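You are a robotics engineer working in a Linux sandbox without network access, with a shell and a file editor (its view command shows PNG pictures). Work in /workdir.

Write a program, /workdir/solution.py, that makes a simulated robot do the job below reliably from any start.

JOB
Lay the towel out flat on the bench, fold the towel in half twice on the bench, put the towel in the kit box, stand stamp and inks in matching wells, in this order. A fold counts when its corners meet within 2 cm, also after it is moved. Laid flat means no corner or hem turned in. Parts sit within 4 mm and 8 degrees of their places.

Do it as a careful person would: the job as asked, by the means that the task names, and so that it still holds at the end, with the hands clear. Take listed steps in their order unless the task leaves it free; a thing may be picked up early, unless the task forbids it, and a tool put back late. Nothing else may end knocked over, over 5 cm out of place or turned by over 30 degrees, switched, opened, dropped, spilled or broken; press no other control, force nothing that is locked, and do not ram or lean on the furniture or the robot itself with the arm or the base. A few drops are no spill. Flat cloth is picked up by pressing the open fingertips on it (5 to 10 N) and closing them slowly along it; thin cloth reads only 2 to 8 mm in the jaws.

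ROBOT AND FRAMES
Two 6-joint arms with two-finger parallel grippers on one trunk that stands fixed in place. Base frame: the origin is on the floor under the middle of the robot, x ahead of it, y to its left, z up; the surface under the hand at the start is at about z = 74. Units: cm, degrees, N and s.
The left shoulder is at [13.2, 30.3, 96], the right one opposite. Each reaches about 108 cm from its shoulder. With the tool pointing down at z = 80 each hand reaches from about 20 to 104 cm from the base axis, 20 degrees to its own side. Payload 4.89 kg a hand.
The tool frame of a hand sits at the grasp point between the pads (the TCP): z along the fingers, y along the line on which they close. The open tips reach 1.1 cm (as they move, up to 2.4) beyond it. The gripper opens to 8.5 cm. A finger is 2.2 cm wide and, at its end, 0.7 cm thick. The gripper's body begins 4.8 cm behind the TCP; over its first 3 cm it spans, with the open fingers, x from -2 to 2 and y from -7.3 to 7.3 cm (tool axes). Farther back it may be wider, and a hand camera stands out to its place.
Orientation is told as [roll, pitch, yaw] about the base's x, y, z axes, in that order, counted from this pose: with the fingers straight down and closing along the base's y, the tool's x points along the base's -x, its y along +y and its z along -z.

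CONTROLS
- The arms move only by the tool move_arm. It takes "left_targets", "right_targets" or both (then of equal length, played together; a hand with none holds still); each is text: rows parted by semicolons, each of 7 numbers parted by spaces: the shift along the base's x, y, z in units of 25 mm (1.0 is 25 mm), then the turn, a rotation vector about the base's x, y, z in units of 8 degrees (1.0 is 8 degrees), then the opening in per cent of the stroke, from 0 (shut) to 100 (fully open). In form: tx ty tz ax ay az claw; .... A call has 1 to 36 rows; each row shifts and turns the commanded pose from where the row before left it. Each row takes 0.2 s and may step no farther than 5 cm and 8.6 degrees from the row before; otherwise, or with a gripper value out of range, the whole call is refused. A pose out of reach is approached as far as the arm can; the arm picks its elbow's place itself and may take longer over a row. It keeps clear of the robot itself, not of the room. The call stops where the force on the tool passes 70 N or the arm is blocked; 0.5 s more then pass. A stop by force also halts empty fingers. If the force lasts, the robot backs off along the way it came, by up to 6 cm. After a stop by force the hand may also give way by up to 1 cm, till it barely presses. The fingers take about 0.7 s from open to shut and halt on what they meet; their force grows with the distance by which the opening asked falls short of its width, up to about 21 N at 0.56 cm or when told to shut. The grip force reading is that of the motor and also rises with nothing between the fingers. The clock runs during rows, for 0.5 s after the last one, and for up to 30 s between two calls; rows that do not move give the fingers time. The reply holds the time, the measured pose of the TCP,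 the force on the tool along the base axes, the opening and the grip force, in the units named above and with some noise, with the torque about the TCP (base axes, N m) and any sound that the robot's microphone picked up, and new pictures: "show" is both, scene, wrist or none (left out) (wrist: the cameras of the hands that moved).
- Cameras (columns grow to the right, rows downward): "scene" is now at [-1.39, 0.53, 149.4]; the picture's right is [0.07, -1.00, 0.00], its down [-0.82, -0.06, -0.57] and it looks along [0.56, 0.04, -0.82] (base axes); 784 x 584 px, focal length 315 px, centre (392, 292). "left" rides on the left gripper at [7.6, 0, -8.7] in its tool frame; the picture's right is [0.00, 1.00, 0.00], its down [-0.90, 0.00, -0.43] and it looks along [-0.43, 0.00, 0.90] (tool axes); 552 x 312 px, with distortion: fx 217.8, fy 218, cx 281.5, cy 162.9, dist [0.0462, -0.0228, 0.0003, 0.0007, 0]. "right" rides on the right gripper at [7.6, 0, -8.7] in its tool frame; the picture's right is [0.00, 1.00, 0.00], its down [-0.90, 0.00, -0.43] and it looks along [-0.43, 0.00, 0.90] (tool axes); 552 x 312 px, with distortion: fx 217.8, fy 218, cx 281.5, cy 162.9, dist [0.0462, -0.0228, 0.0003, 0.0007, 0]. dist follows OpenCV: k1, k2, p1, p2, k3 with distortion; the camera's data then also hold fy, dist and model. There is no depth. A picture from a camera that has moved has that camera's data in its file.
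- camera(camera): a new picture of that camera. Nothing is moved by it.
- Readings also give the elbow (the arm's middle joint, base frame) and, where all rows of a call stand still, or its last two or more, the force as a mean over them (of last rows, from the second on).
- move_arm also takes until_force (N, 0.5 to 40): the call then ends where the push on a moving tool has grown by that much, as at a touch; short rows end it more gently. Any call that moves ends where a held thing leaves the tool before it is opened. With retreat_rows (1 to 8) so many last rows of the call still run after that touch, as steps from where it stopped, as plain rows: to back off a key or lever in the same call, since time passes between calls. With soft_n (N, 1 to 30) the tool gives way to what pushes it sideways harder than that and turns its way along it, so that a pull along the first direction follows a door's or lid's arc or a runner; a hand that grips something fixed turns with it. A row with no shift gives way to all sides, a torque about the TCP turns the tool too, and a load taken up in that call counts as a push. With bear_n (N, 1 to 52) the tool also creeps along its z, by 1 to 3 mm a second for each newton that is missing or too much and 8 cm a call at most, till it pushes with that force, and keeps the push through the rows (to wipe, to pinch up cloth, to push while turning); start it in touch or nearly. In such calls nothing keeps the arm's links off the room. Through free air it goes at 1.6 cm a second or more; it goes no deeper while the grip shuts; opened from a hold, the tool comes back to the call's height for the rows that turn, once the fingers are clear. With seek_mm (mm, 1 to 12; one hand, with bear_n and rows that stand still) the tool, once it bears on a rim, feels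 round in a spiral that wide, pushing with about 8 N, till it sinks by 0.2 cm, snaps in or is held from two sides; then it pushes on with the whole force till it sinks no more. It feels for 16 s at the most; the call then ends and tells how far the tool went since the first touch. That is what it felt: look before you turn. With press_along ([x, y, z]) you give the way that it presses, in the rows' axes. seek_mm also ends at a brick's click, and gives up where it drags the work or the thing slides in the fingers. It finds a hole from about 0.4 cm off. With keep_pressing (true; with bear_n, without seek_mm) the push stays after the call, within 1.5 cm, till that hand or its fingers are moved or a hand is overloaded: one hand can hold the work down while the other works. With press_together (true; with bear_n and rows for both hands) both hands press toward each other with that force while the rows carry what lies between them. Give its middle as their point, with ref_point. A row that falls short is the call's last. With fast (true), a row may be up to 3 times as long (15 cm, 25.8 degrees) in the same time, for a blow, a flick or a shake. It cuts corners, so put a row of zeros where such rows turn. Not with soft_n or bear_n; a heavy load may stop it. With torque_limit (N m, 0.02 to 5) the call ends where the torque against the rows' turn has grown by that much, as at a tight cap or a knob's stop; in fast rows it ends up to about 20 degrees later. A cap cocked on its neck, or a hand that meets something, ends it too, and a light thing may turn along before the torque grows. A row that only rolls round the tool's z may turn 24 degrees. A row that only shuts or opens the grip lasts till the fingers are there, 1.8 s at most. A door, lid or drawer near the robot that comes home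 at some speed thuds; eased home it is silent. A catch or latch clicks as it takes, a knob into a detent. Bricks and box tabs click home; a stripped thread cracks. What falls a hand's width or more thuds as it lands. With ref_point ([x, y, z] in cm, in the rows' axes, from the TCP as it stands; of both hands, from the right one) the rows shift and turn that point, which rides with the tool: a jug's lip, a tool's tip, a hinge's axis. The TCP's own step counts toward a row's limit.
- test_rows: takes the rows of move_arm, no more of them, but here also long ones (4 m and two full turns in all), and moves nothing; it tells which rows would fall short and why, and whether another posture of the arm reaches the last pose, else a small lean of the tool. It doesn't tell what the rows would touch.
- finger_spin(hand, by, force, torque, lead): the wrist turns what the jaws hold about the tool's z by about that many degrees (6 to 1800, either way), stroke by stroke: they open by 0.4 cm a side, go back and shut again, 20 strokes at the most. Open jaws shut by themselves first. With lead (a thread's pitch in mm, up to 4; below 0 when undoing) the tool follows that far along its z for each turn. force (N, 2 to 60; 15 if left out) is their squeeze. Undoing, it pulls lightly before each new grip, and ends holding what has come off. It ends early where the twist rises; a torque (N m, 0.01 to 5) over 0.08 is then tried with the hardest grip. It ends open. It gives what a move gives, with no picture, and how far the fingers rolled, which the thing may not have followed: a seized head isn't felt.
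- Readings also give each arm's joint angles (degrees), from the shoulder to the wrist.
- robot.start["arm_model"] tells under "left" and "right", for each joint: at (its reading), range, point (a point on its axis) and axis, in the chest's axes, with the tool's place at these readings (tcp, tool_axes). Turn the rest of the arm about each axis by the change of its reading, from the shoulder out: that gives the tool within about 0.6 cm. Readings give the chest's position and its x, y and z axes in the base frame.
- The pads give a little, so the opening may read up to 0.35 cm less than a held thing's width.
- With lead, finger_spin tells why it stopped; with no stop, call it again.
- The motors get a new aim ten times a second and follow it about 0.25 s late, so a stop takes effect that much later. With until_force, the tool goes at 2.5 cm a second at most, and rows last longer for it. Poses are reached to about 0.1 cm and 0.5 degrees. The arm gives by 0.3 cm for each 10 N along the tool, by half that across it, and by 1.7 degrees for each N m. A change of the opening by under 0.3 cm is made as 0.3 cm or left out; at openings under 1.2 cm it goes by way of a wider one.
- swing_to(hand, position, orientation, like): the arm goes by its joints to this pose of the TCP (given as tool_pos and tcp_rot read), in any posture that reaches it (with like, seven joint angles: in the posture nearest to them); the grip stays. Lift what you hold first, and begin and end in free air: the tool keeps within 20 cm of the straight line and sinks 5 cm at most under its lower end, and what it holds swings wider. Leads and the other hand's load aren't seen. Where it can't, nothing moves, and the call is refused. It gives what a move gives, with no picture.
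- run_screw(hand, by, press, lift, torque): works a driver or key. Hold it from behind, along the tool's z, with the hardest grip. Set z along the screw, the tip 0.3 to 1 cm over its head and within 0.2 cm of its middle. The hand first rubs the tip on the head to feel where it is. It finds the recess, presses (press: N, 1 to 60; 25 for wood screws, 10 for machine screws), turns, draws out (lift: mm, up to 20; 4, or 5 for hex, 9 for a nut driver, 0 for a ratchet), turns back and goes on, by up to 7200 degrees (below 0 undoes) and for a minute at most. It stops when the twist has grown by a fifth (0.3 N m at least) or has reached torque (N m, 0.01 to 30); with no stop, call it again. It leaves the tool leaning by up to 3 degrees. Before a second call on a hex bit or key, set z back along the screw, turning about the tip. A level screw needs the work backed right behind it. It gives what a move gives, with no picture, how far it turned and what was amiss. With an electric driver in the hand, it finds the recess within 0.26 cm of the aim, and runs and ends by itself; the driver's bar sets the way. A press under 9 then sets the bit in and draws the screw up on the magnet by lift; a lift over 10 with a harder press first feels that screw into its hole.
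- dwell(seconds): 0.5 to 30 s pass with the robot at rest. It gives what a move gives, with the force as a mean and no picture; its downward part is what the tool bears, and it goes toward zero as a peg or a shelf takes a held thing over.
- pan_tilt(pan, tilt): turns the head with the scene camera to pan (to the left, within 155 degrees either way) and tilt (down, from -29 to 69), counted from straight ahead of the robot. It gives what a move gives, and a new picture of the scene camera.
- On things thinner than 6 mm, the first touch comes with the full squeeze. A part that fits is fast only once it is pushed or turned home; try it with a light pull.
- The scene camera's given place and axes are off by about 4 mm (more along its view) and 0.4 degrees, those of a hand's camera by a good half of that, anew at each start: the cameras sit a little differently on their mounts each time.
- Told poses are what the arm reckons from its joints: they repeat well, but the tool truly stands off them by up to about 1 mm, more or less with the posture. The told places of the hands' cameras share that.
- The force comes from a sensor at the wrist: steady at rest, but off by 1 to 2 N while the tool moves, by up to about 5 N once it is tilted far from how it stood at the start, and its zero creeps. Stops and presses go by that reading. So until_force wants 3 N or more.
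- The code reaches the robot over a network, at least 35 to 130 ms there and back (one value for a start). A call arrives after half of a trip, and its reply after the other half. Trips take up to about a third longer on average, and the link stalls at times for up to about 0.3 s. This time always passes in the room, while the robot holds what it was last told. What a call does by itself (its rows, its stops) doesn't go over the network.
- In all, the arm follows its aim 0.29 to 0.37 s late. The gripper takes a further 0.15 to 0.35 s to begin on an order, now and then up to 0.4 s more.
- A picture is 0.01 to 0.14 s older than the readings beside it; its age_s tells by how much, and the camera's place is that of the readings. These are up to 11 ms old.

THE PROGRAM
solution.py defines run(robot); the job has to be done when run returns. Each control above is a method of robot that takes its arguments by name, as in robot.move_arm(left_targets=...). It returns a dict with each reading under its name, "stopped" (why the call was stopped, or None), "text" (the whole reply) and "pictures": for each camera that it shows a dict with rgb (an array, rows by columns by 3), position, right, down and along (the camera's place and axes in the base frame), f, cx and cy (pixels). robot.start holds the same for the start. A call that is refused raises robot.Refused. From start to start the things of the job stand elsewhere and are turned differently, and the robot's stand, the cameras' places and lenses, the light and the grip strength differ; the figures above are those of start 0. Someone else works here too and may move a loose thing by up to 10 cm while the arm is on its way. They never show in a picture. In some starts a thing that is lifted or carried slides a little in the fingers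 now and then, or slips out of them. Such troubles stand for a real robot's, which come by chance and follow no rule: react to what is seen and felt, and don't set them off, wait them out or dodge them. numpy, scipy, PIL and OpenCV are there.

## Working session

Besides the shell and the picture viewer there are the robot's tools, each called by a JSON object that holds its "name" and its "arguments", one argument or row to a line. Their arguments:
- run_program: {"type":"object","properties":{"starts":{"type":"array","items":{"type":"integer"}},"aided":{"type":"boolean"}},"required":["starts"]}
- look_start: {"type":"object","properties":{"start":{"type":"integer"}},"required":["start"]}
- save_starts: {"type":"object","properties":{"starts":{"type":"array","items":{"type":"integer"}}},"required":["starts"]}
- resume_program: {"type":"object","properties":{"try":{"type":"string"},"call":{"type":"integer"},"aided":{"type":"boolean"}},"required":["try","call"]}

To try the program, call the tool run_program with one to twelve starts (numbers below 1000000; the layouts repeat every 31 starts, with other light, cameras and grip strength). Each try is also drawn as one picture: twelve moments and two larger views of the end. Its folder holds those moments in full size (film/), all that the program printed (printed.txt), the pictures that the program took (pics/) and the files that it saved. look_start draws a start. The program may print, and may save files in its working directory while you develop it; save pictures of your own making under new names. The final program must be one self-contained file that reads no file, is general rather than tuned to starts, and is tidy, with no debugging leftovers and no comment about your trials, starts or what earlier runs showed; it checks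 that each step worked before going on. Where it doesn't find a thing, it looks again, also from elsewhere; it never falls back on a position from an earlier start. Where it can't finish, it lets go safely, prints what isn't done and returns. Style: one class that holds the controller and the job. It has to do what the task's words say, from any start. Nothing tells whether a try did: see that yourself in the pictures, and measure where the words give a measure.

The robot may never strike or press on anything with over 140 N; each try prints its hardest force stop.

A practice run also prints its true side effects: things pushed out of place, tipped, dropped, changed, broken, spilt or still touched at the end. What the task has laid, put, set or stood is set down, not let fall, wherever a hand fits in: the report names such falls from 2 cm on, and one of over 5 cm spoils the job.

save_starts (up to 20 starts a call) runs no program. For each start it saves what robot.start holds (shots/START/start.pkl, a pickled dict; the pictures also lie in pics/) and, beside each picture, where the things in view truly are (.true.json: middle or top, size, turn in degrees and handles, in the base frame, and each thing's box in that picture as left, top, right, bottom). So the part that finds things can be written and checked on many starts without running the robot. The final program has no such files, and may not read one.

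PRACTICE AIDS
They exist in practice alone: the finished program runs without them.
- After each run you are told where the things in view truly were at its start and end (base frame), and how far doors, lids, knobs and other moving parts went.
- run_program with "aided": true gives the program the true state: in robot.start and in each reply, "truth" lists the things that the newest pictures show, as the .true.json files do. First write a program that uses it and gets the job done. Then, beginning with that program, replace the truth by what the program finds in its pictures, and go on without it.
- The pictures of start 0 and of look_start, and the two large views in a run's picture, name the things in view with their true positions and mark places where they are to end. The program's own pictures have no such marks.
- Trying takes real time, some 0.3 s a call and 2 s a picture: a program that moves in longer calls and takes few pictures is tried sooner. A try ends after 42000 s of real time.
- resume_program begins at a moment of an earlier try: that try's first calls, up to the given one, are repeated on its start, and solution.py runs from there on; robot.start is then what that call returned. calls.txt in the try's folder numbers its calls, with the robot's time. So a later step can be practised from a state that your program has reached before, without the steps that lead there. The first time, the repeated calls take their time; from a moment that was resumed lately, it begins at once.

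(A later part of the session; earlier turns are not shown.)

```bash
cd /workdir; cat > dev/g1.py <<'E'
# fold 1: top minus bottom corner (ahead, outward, z of top) for left and right: g1.py RUNPREFIX
import sys,glob,re; sys.path.insert(0,'dev'); from t5 import *
for run in sorted(glob.glob('runs/'+sys.argv[1]+'*'),key=lambda r:int(r.split('start')[1])):
    R={r[0]:r for r in recs(run)}; L=open(run+'/log.txt').read().split('\n')
    ang=np.radians(float([l for l in L if '@site' in l][0].split()[-1])); A=np.array([[np.cos(ang),np.sin(ang),0],[-np.sin(ang),np.cos(ang),0],[0,0,1]]); K=lambda n:(np.array(R[n][3]['towel']['own_corners'])-[0,0,74.1])@A.T
    for l in L:
        w=l.split()
        if l.startswith('>> FLAT'):
            k=K(int(w[2])); top=sorted(np.argsort(k[:,0])[:2],key=lambda i:-k[i,1]); print('\n'+run[14:],*w[2:],'sides',np.array([np.linalg.norm((k[a]-k[b])[:2]) for a,b in((top[0],3-top[0]),(top[1],3-top[1]),top,(3-top[0],3-top[1]))]),k[top,2],end=' ')
        elif l.startswith('>> w'): print('w'+','.join(re.findall(r"', ([\d.]+),",l)),end=' ')
        elif l.startswith('>> ERR'): print(l[3:50],end=' ')
        elif re.match(r'>> GAP (f1\.(hold|see)|f2.see|drag)',l):
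            k=K(int(w[3])); print('\n   %-9s'%w[2],w[3],*['%5.1f,%5.1f,%4.1f '%(*((k[c]-k[3-c])[:2]*[1,s]),k[c,2]) for c,s in zip(top,(1,-1))],k[[3-c for c in top],0],end=' ')
E
python3 dev/g1.py 041
```

```text
0 57 130 inset 10.75 sides [33.7 33.4 45.8 46.9] [0.  1.4] w0.32,0.23 
   f1.hold   70 -11.8, -6.7, 0.2   -0.2, -4.1, 1.1  [90.6 88.3] w0.36,0.23 
   f1.see    78 -11.5, -7.0, 0.2    5.5, -5.1, 0.0  [90.5 89.2] 
   f1.see    89 -10.5, -7.9, 0.2    7.0, -4.4, 0.0  [91.8 90.2] 
1 83 177 inset 10.75 sides [33.2 31.9 44.7 46.6] [1.4 1.8] w0.27,0.23 
   f1.hold   96  -9.4, -4.2, 0.6  -10.4, -7.0, 0.4  [74.5 76.5] w0.27,0.23 
   f1.see    105  -9.3, -4.1, 0.6   -9.1, -7.0, 1.0  [74.5 76.5] 
   f1.see    117  -7.4, -4.9, 2.7   -7.5, -7.4, 1.1  [74.5 76.3] 
   drag-4.3  119  -7.6, -4.6, 2.6   -8.1, -7.6, 0.1  [72.2 73. ] 
   drag4.3   120  -5.6, -2.6, 4.1   -8.2, -7.7, 0.1  [76.3 77.3] 
   drag-9    121  -5.9, -2.8, 3.8   -8.1, -7.7, 0.1  [67.5 68.3] 
   f1.see    127  -5.9, -2.7, 3.8   -8.0, -7.6, 0.8  [67.5 68.3] 
1 145 326 inset 6.45 sides [33.4 32.6 45.6 46.7] [1.  1.8] w0.27,0.23 
   f1.hold   158  -2.9, -1.7, 3.5   -1.7, -1.9, 0.8  [77.  75.6] w0.27,0.23 
   f1.see    169  -0.9, -0.3, 0.6   -1.8, -1.9, 0.5  [83.2 74.9] 
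   f1.see    181  -0.9, -0.3, 0.6   -0.3, -1.4, 2.3  [83.2 74.9] 
   drag-4.3  183  -1.0, -0.4, 0.6   -0.5, -1.4, 2.3  [81.2 71.6] 
   drag4.3   184  -0.9, -0.3, 0.4   -0.2, -1.2, 2.4  [85.2 75.5] 
   drag-9    185  -0.9, -0.3, 0.6   -0.3, -1.2, 2.2  [76.6 67. ] 
   f1.see    193  -1.0, -0.4, 0.6   -0.4, -1.2, 2.3  [76.6 66.9] 
4 125 347 inset 6.45 sides [31.9 33.9 44.7 47.1] [0.3 0. ] w0.24,0.24 
   f1.hold   138  -3.0, -2.7, 3.9   -4.7, -0.8, 0.2  [77.8 79. ] w0.24,0.24 
   f1.see    147   4.6, -6.2, 1.1    1.0, -0.6, 0.8  [79.2 78.9] 
   f1.see    159   4.6, -5.7, 0.0    1.0, -0.6, 0.8  [79.2 78.9] 
   drag-4.3  161   4.8, -5.4, 0.8    1.0, -0.5, 0.8  [78.8 75.1] 
   drag4.3   162   2.4, -5.9, 0.0    1.0, -0.5, 0.8  [82.7 79.2] 
   drag-9    163   3.5, -5.6, 0.0    1.0, -0.5, 0.8  [74.2 70.4] 
   f1.see    171   3.5, -5.6, 0.0    1.0, -0.5, 0.8  [74.2 70.3] 
9 68 154 inset 10.75 sides [33.3 31.5 45.  47.5] [0.9 0. ] w0.23,0.31 
   f1.hold   81  -8.3, -8.8, 1.1   -9.9, -8.3, 0.2  [82.5 80.5] w0.23,0.31 
   f1.see    90  -7.9, -9.2, 1.1   -9.9, -8.3, 0.2  [82.5 80.5] 
   f1.see    102  -7.6, -9.6, 1.1   -9.9, -7.0, 0.2  [82.5 81.7] 
   drag-4.3  104  -7.5, -9.9, 1.1  -11.5, -6.6, 0.2  [78.5 82. ] 
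   drag4.3   105  -7.4,-10.0, 1.1  -11.7, -6.1, 0.1  [82.5 86.4] 
   drag-9    106  -7.5, -9.9, 1.1  -11.8, -6.3, 0.1  [73.8 77.6] 
   f1.see    112  -7.1,-10.2, 1.1  -11.7, -6.1, 0.2  [73.6 77.6] 
9 133 311 inset 6.45 sides [32.6 33.1 45.4 44.6] [0.2 0.9] w0.21,0.23 
   f1.hold   146  -5.1, -0.3, 2.6   -5.6, -0.2, 2.6  [81.  82.5] w0.21,0.23 
   f1.see    157  -1.2, -0.1, 2.9   -5.2, -0.1, 2.0  [81.  82.5] 
   f1.see    169   3.4, -1.1, 0.0   -5.4, -0.1, 1.7  [81.  82.5] 
   drag-4.3  171   2.8, -0.9, 0.1   -5.4, -0.0, 1.7  [77.6 82.8] 
   drag4.3   172   2.8, -0.9, 0.1   -5.4,  0.3, 1.7  [81.6 87.1] 
   drag-9    173   2.7, -0.8, 0.1   -5.4,  0.2, 1.7  [72.8 78.3] 
   f1.see    179   2.8, -0.8, 0.1   -5.4,  0.2, 1.7  [72.7 78.3] 
12 97 202 inset 8.6 sides [34.1 34.  45.6 47.5] [0.  0.4] w0.24,0.24 
   f1.hold   110  -8.6, -3.7, 0.9   -6.7, -1.4, 0.8  [85.1 84.2] w0.24,0.24 
   f1.see    119  -8.1, -5.3, 0.3    1.9, -0.9, 0.0  [85.1 84.2] 
   f1.see    131  -7.8, -6.2, 0.2    2.0, -0.9, 0.0  [85.1 84.2] 
   drag-4.3  133  -7.6, -6.4, 0.2    2.1, -1.0, 0.0  [81.6 83.3] 
   drag4.3   134  -7.2, -6.6, 0.2    2.3, -1.1, 0.0  [85.4 87.5] 
   drag-9    135  -7.5, -6.5, 0.2    2.2, -1.0, 0.0  [76.8 78.7] 
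   f1.see    141  -7.4, -6.5, 0.2    2.3, -1.0, 0.0  [76.7 78.7] ERR 154 stopped in row 6 (left hand): the held  
16 70 145 inset 8.6 sides [33.9 34.2 44.6 47.5] [0.6 0.8] w0.29,0.29 
   f1.hold   83  -4.3, -2.2, 0.3   -9.5, -3.3, 0.7  [97.9 99.7] w0.29,0.29 
   f1.see    91   6.6, -2.4, 0.5   -0.2, -0.5, 0.2  [98.3 99.7] 
   f1.see    102   6.6, -2.3, 0.5   -0.2, -0.5, 0.2  [98.3 99.7] 
17 145 376 inset 6.45 sides [31.9 32.8 43.7 46.3] [1.1 1.9] w0.31,0.23 
   f1.hold   158  -3.9, -5.1, 4.3   -3.8, -4.0, 2.3  [92.1 90.4] w0.31,0.23 
   f1.see    167  -2.4, -3.5, 0.2    0.4, -1.8, 1.3  [96.4 89.8] 
   f1.see    182  -2.5, -3.5, 0.2    1.8, -1.4, 0.8  [96.4 89.7] 
   drag-4.3  184  -2.8, -3.3, 0.2    1.5, -1.9, 0.6  [96.8 86.2] 
   drag4.3   185  -2.8, -3.4, 0.2    1.5, -1.9, 0.6  [99.8 89.9] 
   drag-9    186  -2.8, -3.4, 0.2    1.5, -1.8, 0.4  [91.8 81.9] 
   f1.see    192  -2.8, -3.4, 0.2    1.5, -1.8, 0.5  [91.8 81.9] 
22 66 142 inset 6.45 sides [34.  34.2 45.9 47.2] [0.8 0. ] w0.25,0.17 
   f1.hold   79  -5.8, -0.6, 0.3   -5.6, -1.2, 3.1  [99.9 99.8] w0.25,0.17 
   f1.see    85   0.2, -0.1, 0.3   -1.5, -2.0, 2.9  [100.   99.8] 
   f1.see    96   0.3,  0.0, 0.3   -1.5, -2.0, 2.9  [100.   99.8] 
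   drag-4.3  98   0.2,  0.0, 0.3   -1.6, -1.9, 2.8  [96.8 98.7] 
   drag4.3   99   0.2,  0.0, 0.3   -1.4, -1.8, 2.8  [100.9 102.7] 
   drag-9    100   0.2,  0.0, 0.3   -1.6, -1.8, 2.8  [92.1 93.9] 
   f1.see    105   0.2,  0.0, 0.3   -1.6, -1.8, 2.8  [92.1 93.9] 
22 159 364 inset 8.6 sides [34.1 34.1 46.2 47.3] [0.  0.6] w0.25,0.25 
   f1.hold   172  -4.7, -2.9, 2.2   -8.9, -5.1, 0.7  [99.9 99.3] w0.25,0.25 
   f1.see    180   1.8, -2.6, 0.5   -6.3, -7.6, 0.7  [100.1  99.3] 
   f1.see    191   1.8, -1.8, 0.0   -6.2, -7.6, 0.4  [100.1  99.3] 
   drag-4.3  193   1.8, -1.7, 0.0   -6.2, -7.8, 0.4  [97.4 96.4] 
   drag4.3   194   1.8, -1.7, 0.0   -6.1, -7.8, 0.4  [101.6 100.4] 
   drag-9    195   1.9, -1.7, 0.0   -6.2, -7.8, 0.4  [92.7 91.6] 
   f1.see    200   1.8, -1.7, 0.0   -6.1, -7.8, 0.4  [92.7 91.6] 
26 153 444 inset 10.75 sides [32.6 34.  43.2 47.1] [1. 0.] w0.25,0.25 
   f1.hold   166  -8.6, -8.6, 1.8  -10.1, -5.8, 0.2  [73.7 77.2] w0.25,0.25 
   f1.see    175  -6.4, -9.8, 1.2    6.4, -5.0, 0.4  [73.5 77.4] 
   f1.see    187  -6.8, -9.5, 1.2    6.4, -5.0, 0.5  [73.6 77.4] 
   drag-4.3  189  -7.2, -9.9, 0.6    5.9, -5.4, 0.5  [70.1 77.7] 
   drag4.3   190  -7.1, -9.9, 0.5    5.6, -5.6, 0.5  [74.1 82. ] 
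   drag-9    191  -7.2, -9.9, 0.5    5.8, -5.4, 0.5  [65.4 73.1] 
   f1.see    197  -7.0,-10.1, 1.0    5.8, -5.4, 0.5  [65.3 73.1] 
29 83 187 inset 10.75 sides [32.8 33.9 45.2 46.9] [1.3 0. ] w0.29,0.25 
   f1.hold   96  -8.4, -5.6, 1.5   -0.6, -2.0, 1.8  [80.4 80.2] w0.29,0.25 
   f1.see    104  -7.4, -6.7, 1.5    5.4, -4.3, 1.5  [80.2 81.7] 
   f1.see    115  -6.4, -7.0, 1.5    5.5, -3.9, 1.5  [80.9 81.7] 
   drag-4.3  117  -7.0, -6.8, 1.3    5.6, -3.8, 1.5  [80.9 80.6] 
   drag4.3   118  -7.1, -6.6, 1.3    5.4, -3.7, 1.5  [85.1 84.8] 
   drag-9    119  -7.1, -6.7, 1.3    5.4, -3.5, 1.6  [76.3 75.9] 
   f1.see    124  -7.0, -6.7, 1.3    5.5, -3.4, 1.6  [76.3 75.9] 
29 172 417 inset 6.45 sides [31.5 33.5 44.8 47.2] [0.5 1.1] w0.25,0.25 
   f1.hold   185  -3.8, -2.2, 1.0   -4.5, -3.7, 2.9  [81.1 78.6] w0.25,0.29 
   f1.see    193  -2.9, -2.2, 1.5   -4.8, -2.6, 1.8  [81.1 78.6] 
   f1.see    204   0.8, -1.7, 1.4   -4.9, -2.6, 1.7  [81.3 78.6] 
   drag-4.3  206   0.3, -1.5, 1.3   -5.0, -2.6, 1.7  [80.  77.5] 
   drag4.3   207   0.5, -1.2, 1.2   -4.9, -2.5, 1.7  [83.9 81.6] 
   drag-9    208   0.3, -1.1, 1.3   -4.9, -2.6, 1.7  [75.2 72.8] 
   f1.see    213   0.4, -1.1, 1.3   -4.9, -2.6, 1.7  [75.2 72.8] 
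```

```bash
cd /workdir && cat > dev/f3.py <<'E'
# fold 1: the hands in the frame of the bottom corners (ahead of hem, inboard) at pinch, taut, look, hold
import sys,glob,re; sys.path.insert(0,'dev'); from t5 import *
for run in sorted(glob.glob('runs/'+sys.argv[1]+'*'),key=lambda r:int(r.split('start')[1])):
    R={r[0]:r for r in recs(run)}; L=open(run+'/log.txt').read().split('\n'); K=lambda n:np.array(R[n][3]['towel']['own_corners'])[:,:2]
    for i,l in enumerate(L):
        if not l.startswith('>> GAP f1.hold'): continue
        mv=[m for m in L[:i] if re.search('lengthwise/(carry|tauten)|pinch/lift',m)][-5:]
        if 'pinch' not in mv[0] or ' r[' not in mv[0]: continue
        c=[3-int([x for m in L[:i] if m.startswith('>> pinch') for x in re.findall(' '+h+r' w [\d.]+ c(\d)',m)][-1]) for h in 'lr']; o=[]
        for m in (mv[0],*mv[2:]):
            B=K(int(m.split()[0]))[c]; left=(B[0]-B[1])/np.linalg.norm(B[0]-B[1]); A=np.array([left[1],-left[0]])
            P=[np.array(re.search(' '+h+r'\[([^\]]*)\]',m).group(1).split(','),float) for h in 'lr']
            o.append('%5.1f %5.1f |%4.1f %4.1f  '%((P[0][:2]-B[0])@A,(P[1][:2]-B[1])@A,(B[0]-P[0][:2])@left,(P[1][:2]-B[1])@left))
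        print('%3s'%run[14:],*o,P[0][3:],P[1][3:])
E
python3 dev/f3.py 040
```

```text
  0 -31.8 -31.9 | 2.3  3.4   -29.7 -30.0 | 1.4  2.4   -16.3 -16.7 | 1.2  2.8    -1.4  -1.8 | 1.8  2.2   [-49.4 -18.2 -25.4] [ 46.2 -17.9  26.4]
  1 -31.7 -31.2 | 0.5  4.3   -29.6 -29.7 |-2.5  2.1   -17.8 -16.7 |-2.5  2.8    -0.3  -3.5 |-0.3  0.9   [-44.4 -24.4 -24.8] [ 65.  -31.8  14.8]
  3 -31.8 -31.6 | 3.8  1.9   -29.6 -29.7 | 2.6  1.2   -15.8 -15.1 | 2.2  2.3    -2.1  -1.8 | 2.4  2.1   [-53.7 -27.1 -21.5] [ 47.3 -26.4  23.2]
  7 -31.7 -31.4 | 1.2  3.6   -29.6 -29.3 | 0.7  2.7   -14.6 -15.3 | 1.4  3.0    -1.9  -2.0 | 1.9  2.3   [-46.7 -26.4 -22.6] [ 46.7 -24.   25.3]
 12 -31.5 -31.2 | 2.1  4.0   -28.5 -30.2 |-2.3  2.8   -17.1 -15.3 |-2.2  3.5    -1.2  -3.0 | 0.1  1.3   [-55.1 -29.2 -19.6] [ 64.3 -26.2  19.4]
 16 -31.6 -31.0 | 1.1  3.9   -29.7 -28.9 | 0.4  2.6   -15.9 -16.1 | 2.3  1.7    -2.3  -2.1 | 1.5  1.3   [-56.6 -11.4 -22.4] [59.3 -7.6 25. ]Traceback (most recent call last):
  File "/workdir/dev/f3.py", line 12, in <module>
    P=[np.array(re.search(' '+h+r'\[([^\]]*)\]',m).group(1).split(','),float) for h in 'lr']
                ^^^^^^^^^^^^^^^^^^^^^^^^^^^^^^^^^^^^^^^^
AttributeError: 'NoneType' object has no attribute 'group'
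```

```bash
cd /workdir && cat src/20_see.py | sed -n 1,110p; cat > dev/rz.py <<'E'
# rectified hand pictures taken just before GAP lines: rz.py TAG HALF run...   (centred on nearest true corners)
import sys,re; sys.path.insert(0,'dev')
from off import *
T=[]; half=float(sys.argv[2])
for run in sys.argv[3:]:
    R={r[0]:r for r in recs('/workdir/runs/'+run)}
    for l in open(f'/workdir/runs/{run}/log.txt'):
        if not re.match('>> GAP ('+sys.argv[1]+')',l): continue
        N=int(l.split()[3])
        for n in (N-1,N):
            if R[n][1]!='camera': continue
            j,p=replay(run,n); h=j.file.split('_')[-1][:-4]; P=j.pose(h); c=P[:2]-.5*half*j.site.ahead-.5*half*SIDE[h]*j.site.left
            g=j.grid_around(c,half,half/140,74.5); rgb,v=j.sample(p,g.points); im=np.clip((rgb-rgb[v].mean())*1.5+140,0,255).astype(np.uint8)[::-1,::-1,::-1].copy()
            px=lambda q:tuple(int(round(x)) for x in (len(im)-1-(np.asarray(q)[:2]-g.origin)/g.cell)[::-1])
            for k in j.truth['towel']['own_corners']: cv2.circle(im,px(k),3,(255,0,255))
            cv2.drawMarker(im,px(P),(0,255,0),0,9); cv2.putText(im,f'{run[9:]}/{n}{h[0]} {l.split()[2]}',(3,12),0,.45,(0,0,255)); T.append(im[:280,:280])
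sheet(T,6)
E
rm -f tmp/a.png; python3 dev/rz.py f1.hold 14 040_start0 040_start1 040_start7 040_start12 040_start16 040_start26
```

```text
    # ------------------------------------------------------------------ cameras

    def picture(self, camera):
        return self.prepared(camera, self.call("camera", camera=camera)["pictures"][camera])

    def prepared(self, camera, raw):
        """A picture with its corrected camera, and a mask of the pixels that aren't robot."""
        axes = np.array([raw["right"], raw["down"], raw["along"]], float)
        picture = SimpleNamespace(
            rgb=self.balanced(raw["rgb"], self.wood_seen[camera]), axes=axes,
            position=np.asarray(raw["position"]) + self.mount_error[camera] @ axes,
            focal=np.array([raw["f"], raw.get("fy", raw["f"])]),
            centre=np.array([raw["cx"], raw["cy"]]) - 0.5, dist=raw.get("dist", np.zeros(5)))
        picture.clear = np.ones(picture.rgb.shape[:2], np.uint8)
        ball = self.unit([point for point in np.ndindex(3, 3, 3) if point != (1, 1, 1)]
                         - np.ones(3))
        for hand in HANDS:
            if hand == camera:
                solids = self.own_fingers(hand)
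            else:
                solids = [sphere[:3] + 1.25 * sphere[3] * ball
                          for sphere in self.body(hand, self.pose(hand), self.width(hand))]
            for solid in solids:
                pixels = self.project(picture, solid)
                pixels = pixels[np.isfinite(pixels).all(axis=1)].astype(np.int32)
                if len(pixels) > 2:
                    cv2.fillConvexPoly(picture.clear, cv2.convexHull(pixels), 0)
        return picture

    def balanced(self, rgb, earlier):
        """The picture with its colour cast taken out, so that wood always looks alike.

        `earlier` collects how the wood looked to this camera, to tell it from the walls.
        """
        rgb = np.array(rgb, np.float32)
        red, green, blue = np.moveaxis(rgb, -1, 0)
        unclipped = green * np.minimum((green + 4) / (blue + 4), 1.2)
        red += np.clip((red - 240) / 12, 0, 1) * np.maximum(unclipped - red, 0)
        some = rgb[::3, ::3].reshape(-1, 3)
        warmth = self.warmth(some)
        least = max(self.warmth(np.median(earlier, axis=0)) - 0.13, 0.16) if earlier else 0.16
        wood = some[(warmth > least) & (warmth < 0.62) & (some[:, 1] > 70)]
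        if len(wood) > 600:
            earlier.append(160 * np.median(wood / wood[:, 1:2], axis=0))
        return rgb * np.float32(160 * WOOD / earlier[-1]) if earlier else rgb

    def own_fingers(self, hand):
        """Corner points of convex solids that cover a hand's fingers, for its own camera."""
        pose, half = self.pose(hand), self.width(hand) / 2
        short = self.shortening(2 * half)
        pad = [(half - 0.25, short - 0.25), (half + 1.2, short - 0.25),
               (half - 0.25, short + 4), (half + 2.0, short + 4)]
        link = [(half - 0.8, short + 3.5), (half + 4.2, short + 3.2), (half + 4.2, 9), (-0.1, 9)]
        return [pose[:3] + self.turn_of(pose).apply([(x, sign * y, z) for y, z in outline
                                                     for x in (-depth, depth)])
                for sign in (-1, 1) for outline, depth in ((pad, 1.3), (link, 2.1))]

    @staticmethod
    def project(picture, points):
        """Pixels of base-frame points; NaN for those far outside the view."""
        local = (np.asarray(points, float) - picture.position) @ picture.axes.T
        depth = np.where(local[..., 2] > 0.5, local[..., 2], np.nan)
        x, y = local[..., 0] / depth, local[..., 1] / depth
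        k1, k2, p1, p2, k3 = picture.dist
        r = np.minimum(x * x + y * y, 2.6)
        gain = 1 + r * (k1 + r * (k2 + r * k3))
        bent = np.stack([x * gain + 2 * p1 * x * y + p2 * (r + 2 * x * x),
                         y * gain + 2 * p2 * x * y + p1 * (r + 2 * y * y)], axis=-1)
        return picture.centre + picture.focal * np.clip(bent, -30, 30)

    def sample(self, picture, points):
        """The colours that a picture shows at a 2-D array of points, and which it really sees."""
        pixels = np.nan_to_num(self.project(picture, points), nan=-9.0).astype(np.float32)
        rgb = cv2.remap(picture.rgb, pixels, None, cv2.INTER_LINEAR, borderMode=cv2.BORDER_REPLICATE)
        return rgb, cv2.remap(picture.clear, pixels, None, cv2.INTER_NEAREST) > 0

    @staticmethod
    def grid(bounds, cell, z):
        """A level raster of points: rows run along x and columns along y."""
        x, y = np.mgrid[bounds[0]:bounds[1]:cell, bounds[2]:bounds[3]:cell]
        return SimpleNamespace(origin=np.array([bounds[0], bounds[2]]), cell=cell,
                               points=np.dstack([x, y, np.full_like(x, z)]))

    def grid_around(self, point, half, cell, z):
        return self.grid((point[0] - half, point[0] + half, point[1] - half, point[1] + half),
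                         cell, z)

    @staticmethod
    def read(grid, layer, points):
        """Values of a raster at base-frame points."""
        index = (np.asarray(points)[..., :2] - grid.origin) / grid.cell
        values = ndimage.map_coordinates(layer, index.reshape(-1, 2).T, order=1, mode="nearest")
        return values.reshape(index.shape[:-1])

    @staticmethod
    def warmth(rgb):
        """Red over blue, in logs: high on wood, near zero on the towel, below it on stripes."""
        return np.log((rgb[..., 0] + 4.0) / (rgb[..., 2] + 4.0))

    @staticmethod
    def ink_strength(rgb, ink):
        """How strongly each pixel shows an ink's colour; above zero counts as that colour."""
        red, green, blue = np.moveaxis(np.log(rgb + 12.0), -1, 0)
        return {"red": np.minimum(red - green - 0.36, 1.5 * (red - green) - (red - blue) - 0.05),
                "yellow": np.minimum(2 * green - blue - red - 0.18, red - green + 0.12),
                "green": np.minimum(green - red - 0.09, 3 * (green - blue) - 0.15),
                "blue": np.minimum(blue - red - 0.25, 3 * (blue - green) - 0.3)}[ink]

    @staticmethod
    def disc(radius):
```

View /workdir/tmp/a.png

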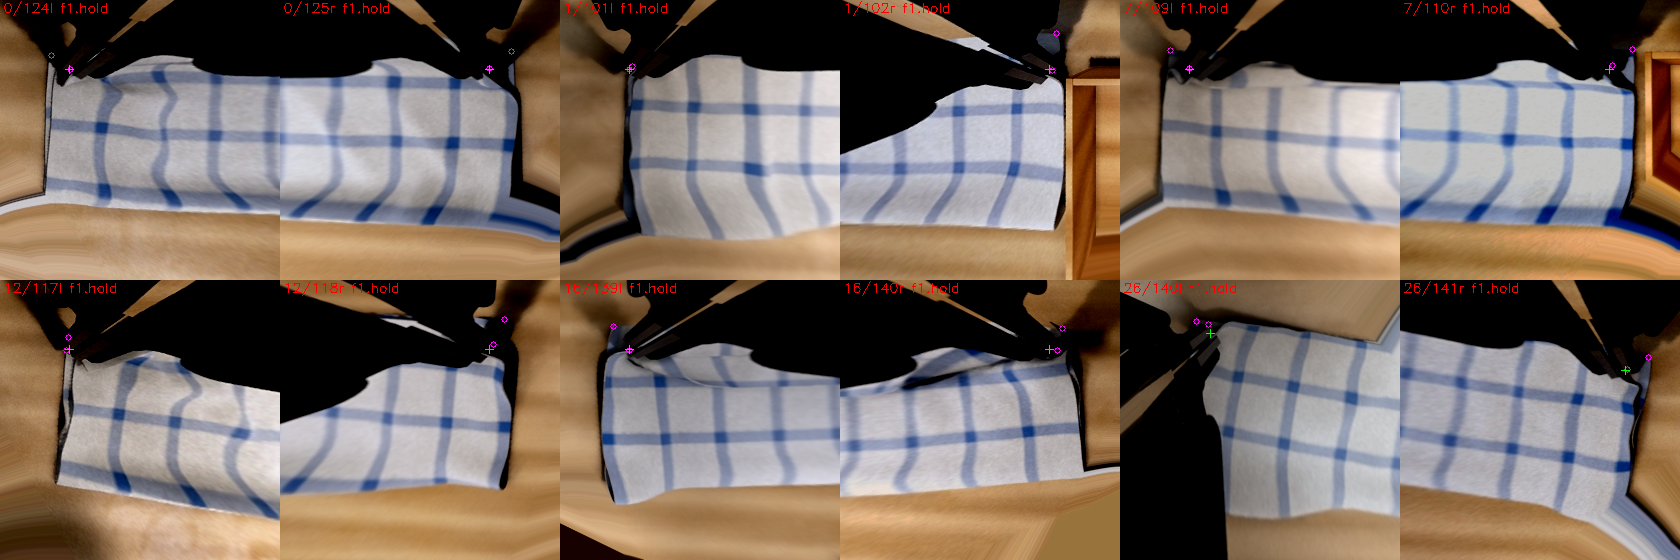

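```bash
cd /workdir; ls; wc -l src/*.py; cat dev/build.sh; cat dev/x.py; cat dev/harness.py; cat dev/gaps.py
```

```text
__pycache__
dev
pics
runs
shots
solution.py
src
start0
tmp
   132 src/00_head.py
   284 src/10_arm.py
   165 src/20_see.py
   200 src/30_survey.py
   193 src/40_towel_see.py
   389 src/50_towel_hold.py
   132 src/55_smooth.py
   147 src/60_fold.py
   190 src/70_parts.py
  1832 total
#!/bin/bash
# usage: build.sh [wrapper files]
cd /workdir; cat src/*.py > dev/core.py; cat dev/core.py "$@" > solution.py; python3 -m py_compile solution.py

@guarded
def run(j):
    j.survey(); log('>> @site',j.site.centre,j.site.angle)
    for k in range(3):
        j.phase=''; shape=j.lay_flat(); log('>> FLAT',j.n,round(j.state['time']),'side',j.held_side(shape))
        try:
            j.phase='f1'; hems=j.fold_lengthwise(shape)
            j.phase='f2'; h=j.fold_crosswise(hems,3)
            j.phase='bx'; j.box_towel(h,3); log('>> BOXED',j.n,round(j.state['time']))
        except RuntimeError as e:
            log('>> ERR',j.n,str(e)[:100]); j.phase=''; j.put_down()
        j.laid=[]
class Late(Exception): pass
_ft=Dev.find_towel
def _limited(self,*a):
    if self.state['time']>(650 if self.phase else 480): raise Late()
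    return _ft(self,*a)
Dev.find_towel=_limited
Dev.limit=700

_go=Dev.grips_on
Dev.grips_on=lambda self,hand,tip,bite:_go(self,hand,tip,max(bite,3.3) if self.phase=='f1' and hand=='right' else bite)

import builtins, pickle, time, sys, traceback
np.set_printoptions(precision=1, suppress=True, linewidth=200)
def log(*a):
    with open('log.txt','a') as f: builtins.print(*a,file=f)
def r1(v): return np.round(np.asarray(v,float),1).tolist()
class Dev(KitJob):
    def __init__(self, robot):
        super().__init__(robot); self.n=0; self.truth={}; self.t0=time.time(); self.note(robot.start,'start')
    def note(self,r,control):
        for t in r.get('truth') or []: self.truth[t['name']+('_top' if 'top' in t else '')]=t
        with open('states.pkl','ab') as f: pickle.dump((self.n,control,{k:v for k,v in self.state.items() if k not in('pictures','truth')},dict(self.truth),dict(self.mount_error)),f)
    limit=1000
    def call(self, control, **kw):
        if self.state['time']-self.robot.start['time']>self.limit: raise TimeoutError('late')
        names=[f.name for f in traceback.extract_stack()[:-1] if f.name not in('call','send','move','go','run','<module>','<dictcomp>','<listcomp>','picture','wrapper') and hasattr(self,f.name)]
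        try: r=super().call(control,**kw)
        except self.robot.Refused as e:
            log('REFUSED',control,'/'.join(names),str(e)[:200]); raise
        self.n+=1; self.note(r,control); s=self.state
        hands=[h for h in HANDS if h+'_targets' in kw]
        log(f"{self.n} t{s['time']:.0f} r{time.time()-self.t0:.0f}",'/'.join(names[-3:]),kw.get('camera',''),*[f"{h[0]}{r1(self.pose(h))} F{r1(s[h+'_force'])} w{s[h+'_grip_width']}".replace(', ',',') for h in hands],(r.get('stopped') or '')[:90] if hands else '')
        if 'seek_mm' in kw: log('   ',[l for l in r['text'].split('\n') if 'touch' in l or 'felt' in l or 'drag' in l])
        if getattr(self,'watch',None) and hands: t=self.truth[self.watch]; log('      ',t['centre'],t['yaw'],t['tilt'],self.truth['kit box']['centre'],self.truth['kit box']['yaw'],np.round(self.pose('right'),2).tolist(),s['right_torque'])
        return r
    def tw(self,tag=''):
        t=self.truth.get('towel')
        if t: log('   TOWEL',tag,str(t['own_corners']).replace(', ',','),t['lies_open'],t['top_z'])
    def keep(self,name,obj):
        pickle.dump(obj,open(name+'.pkl','wb'))
def guarded(f):
    def run(robot):
        j=Dev(robot)
        try: f(j)
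        except Exception: log(traceback.format_exc()); print('EXC',traceback.format_exc().split(chr(10))[-2][-90:])
    return run
def traced(name):
    f=getattr(KitJob,name)
    def wrapper(self,*a,**k):
        self.keep('ctx%03d'%self.n,{x:v for x,v in vars(self).items() if x in('bench','box','parts','site','towel_near','mount_error','done','laid','wood_seen')}) if name in('find_towel',) else None
        n0=self.n
        try: r=f(self,*a,**k)
        except RuntimeError as e: log('>>',name,'FAILED at',self.n,str(e)[:90]); raise
        if name in('find_towel','scan'):
            b=self.box_round(r); t=self.truth.get('towel',{})
            if b and t and r.area>1400:
                K=np.array(t['own_corners']); W=self.unit(np.roll(b.corners,-1,0)-b.corners); o=[]
                for i,c in enumerate(b.corners):
                    k=K[np.linalg.norm(K[:,:2]-c,axis=1).argmin()]; o.append(r1([(k[:2]-c)@W[i],-(k[:2]-c)@W[i-1],k[2]-74.1,b.missing[i]]))
                log('>> CORN',name,self.n,str(o).replace(' ',''))
            log('>> SEEN',self.n,'area',round(r.area/16.27),'true',t.get('lies_open'),*([b.sides,b.missing,round(b.stray,1)] if b else []),'Z',*([np.array(t['own_corners'])[:,2]-74.1,np.linalg.norm(np.diff(np.array(t['own_corners']+t['own_corners'][:1])[:,:2],axis=0),axis=1)] if t else []))
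            self.draw(r,f'v{self.n:03d}')
        elif name=='pinch':
            K=np.array(self.truth['towel']['own_corners']) if 'towel' in self.truth else np.zeros((1,3)); out=[]
            for h,g in a[0].items():
                d=K-self.pose(h)[:3]; i=np.linalg.norm(d,axis=1).argmin()
                out+=[h[0],'w',self.width(h),'c%d'%i,np.array([d[i,:2]@g.out,d[i,:2]@self.leftward(g.out),d[i,2]]),'lean',round(np.hypot(*g.pose[4:6])),'sl',round(getattr(g,'slant',0)),'sw',round(self.wrap(self.heading(g.out)-self.heading(getattr(g,'tip',g).out)))]
            log('>> pinch',self.n,*out)
        elif name in('release','put_down'): self.tw()
        if name=='scoop_at': log('>> SCOOP',n0,self.n,*[f"{h[0]} {r1(f.point)} {round(self.heading(f.out))} {f.size:.1f}".replace(', ',',') for h,f in a[1].items()],'passes',a[3])
        if name=='spread': log('>> spread',self.n,'side',a[0]['left'].tip.hem.side,'way',a[0]['left'].tip.hem.way)
        if name=='tauten': log('>> span',round(r,1))
        if name in('trail','put_down','slide'): log('>>',name,'done',self.n)
        return r
    setattr(Dev,name,wrapper)
for name in('find_towel','pinch','release','spread','draw_out','trail','put_down','slide','scoop_at','scan','tauten'): traced(name)
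def _sil(self,pictures,*a):
    self.last=pictures; return KitJob.silhouette(self,pictures,*a)
def _draw(self,shape,name):
    g=self.grid_around(shape.centre,36,0.2,74.25); W=0; I=0
    for p in self.last:
        rgb,v=self.sample(p,g.points); ray=g.points-p.position; w=(v*(ray[...,2]**2/(ray**2).sum(2))**16)[...,None]; W=W+w; I=I+w*rgb
    im=np.clip(I/(W+1e-30),0,255).astype(np.uint8)[::-1,::-1,::-1].copy()
    px=lambda p:tuple(int(round(v)) for v in (len(im)-1-(np.asarray(p)[:2]-g.origin)/g.cell)[::-1])
    for p,c in zip(shape.outline[::4],shape.cut[::4]): cv2.circle(im,px(p),0,(0,0,255) if c else (0,255,0))
    for t in self.tips_of(shape):
        if t.angle<140: cv2.putText(im,str(round(t.angle)),px(t.point+3*t.out+[-1,2]),0,.35,(0,0,160))
    for i,c in enumerate(self.truth.get('towel',{}).get('own_corners',[])): cv2.circle(im,px(c),3,(255,0,255))
    cv2.putText(im,name,(3,12),0,.45,(0,0,0)); cv2.imwrite(name+'.png',im)
Dev.silhouette=_sil; Dev.draw=_draw
def resumed(f):
    """for resume_program: finds the earlier try by its start state and restores the job's memory"""
    def run(robot):
        import zlib,base64
        saved=pickle.loads(zlib.decompress(base64.b64decode(SAVED)))
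        key=min(saved,key=lambda k:abs(saved[k][0]['time']-robot.start['time'])*0.05+np.linalg.norm(np.subtract(saved[k][0]['left_tool_pos'],robot.start['left_tool_pos']))+np.linalg.norm(np.subtract(saved[k][0]['right_tool_pos'],robot.start['right_tool_pos'])))
        st,ctx=saved[key]
        robot.start.setdefault('arm_model',st['arm_model'])
        for k,v in st.items(): robot.start.setdefault(k,v)
        j=Dev(robot); vars(j).update(ctx); j.key=key; log('>> resumed',key)
        j.bench.grid=j.grid(ROOM,0.5,BENCH_Z); j.bench.inside=np.minimum(np.float32(j.bench.inside),j.bench.grid.points[...,0]-20); j.bench.clear=np.float32(j.bench.clear)
        for h in HANDS:
            if j.width(h)<1: j.opening[h]=0.0
        try: f(j)
        except Exception: log(traceback.format_exc()); print('EXC',traceback.format_exc().split(chr(10))[-2][-90:])
    return run
def gaps(j,tag):
    if 'towel' not in j.truth: return
    K=np.array(j.truth['towel']['own_corners']); d=lambda a,b:round(float(np.linalg.norm(K[a]-K[b])),1)
    A=np.array([[*j.site.ahead,0],[*j.site.left,0],[0,0,1]]); low=K[:,2].argmin()
    log('>> GAP',tag,j.n,'03/12',d(0,3),d(1,2),*(['01/23',d(0,1),d(2,3),'02/13',d(0,2),d(1,3),str(r1((K-[*K[low,:2],74.1])@A.T)).replace(' ','')] if d(0,1)<25 else [r1(A@(K[0]-K[3])),r1(A@(K[1]-K[2]))]),'top',round(j.truth['towel']['top_z']-74,1))
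def after(name,tag,look=False):
    f=getattr(Dev,name)
    def wrapper(self,*a,**k):
        if self.phase and name=='release':
            for h in a[0]: self.call('camera',camera=h)
            gaps(self,self.phase+'.hold'); log('>> w',*[(h[0],self.width(h),0) for h in a[0]])
        r=f(self,*a,**k)
        if self.phase:
            if look:
                for h in a[0]: self.call('camera',camera=h)
            gaps(self,self.phase+'.'+tag)
            if name=='find_towel':
                b=self.box_round(r); log('>> BOX',self.n,b.sides,b.missing,round(b.stray,1))
            if name=='pinch': log('>> w',*[(h[0],self.width(h),float(g.bite),round(np.hypot(*g.pose[4:6]))) for h,g in a[0].items()])
        return r
    setattr(Dev,name,wrapper)
Dev.phase=''
after('release','rel',False); after('find_towel','see'); after('pinch','pin',True)
after('scoop_at','br',True)
```

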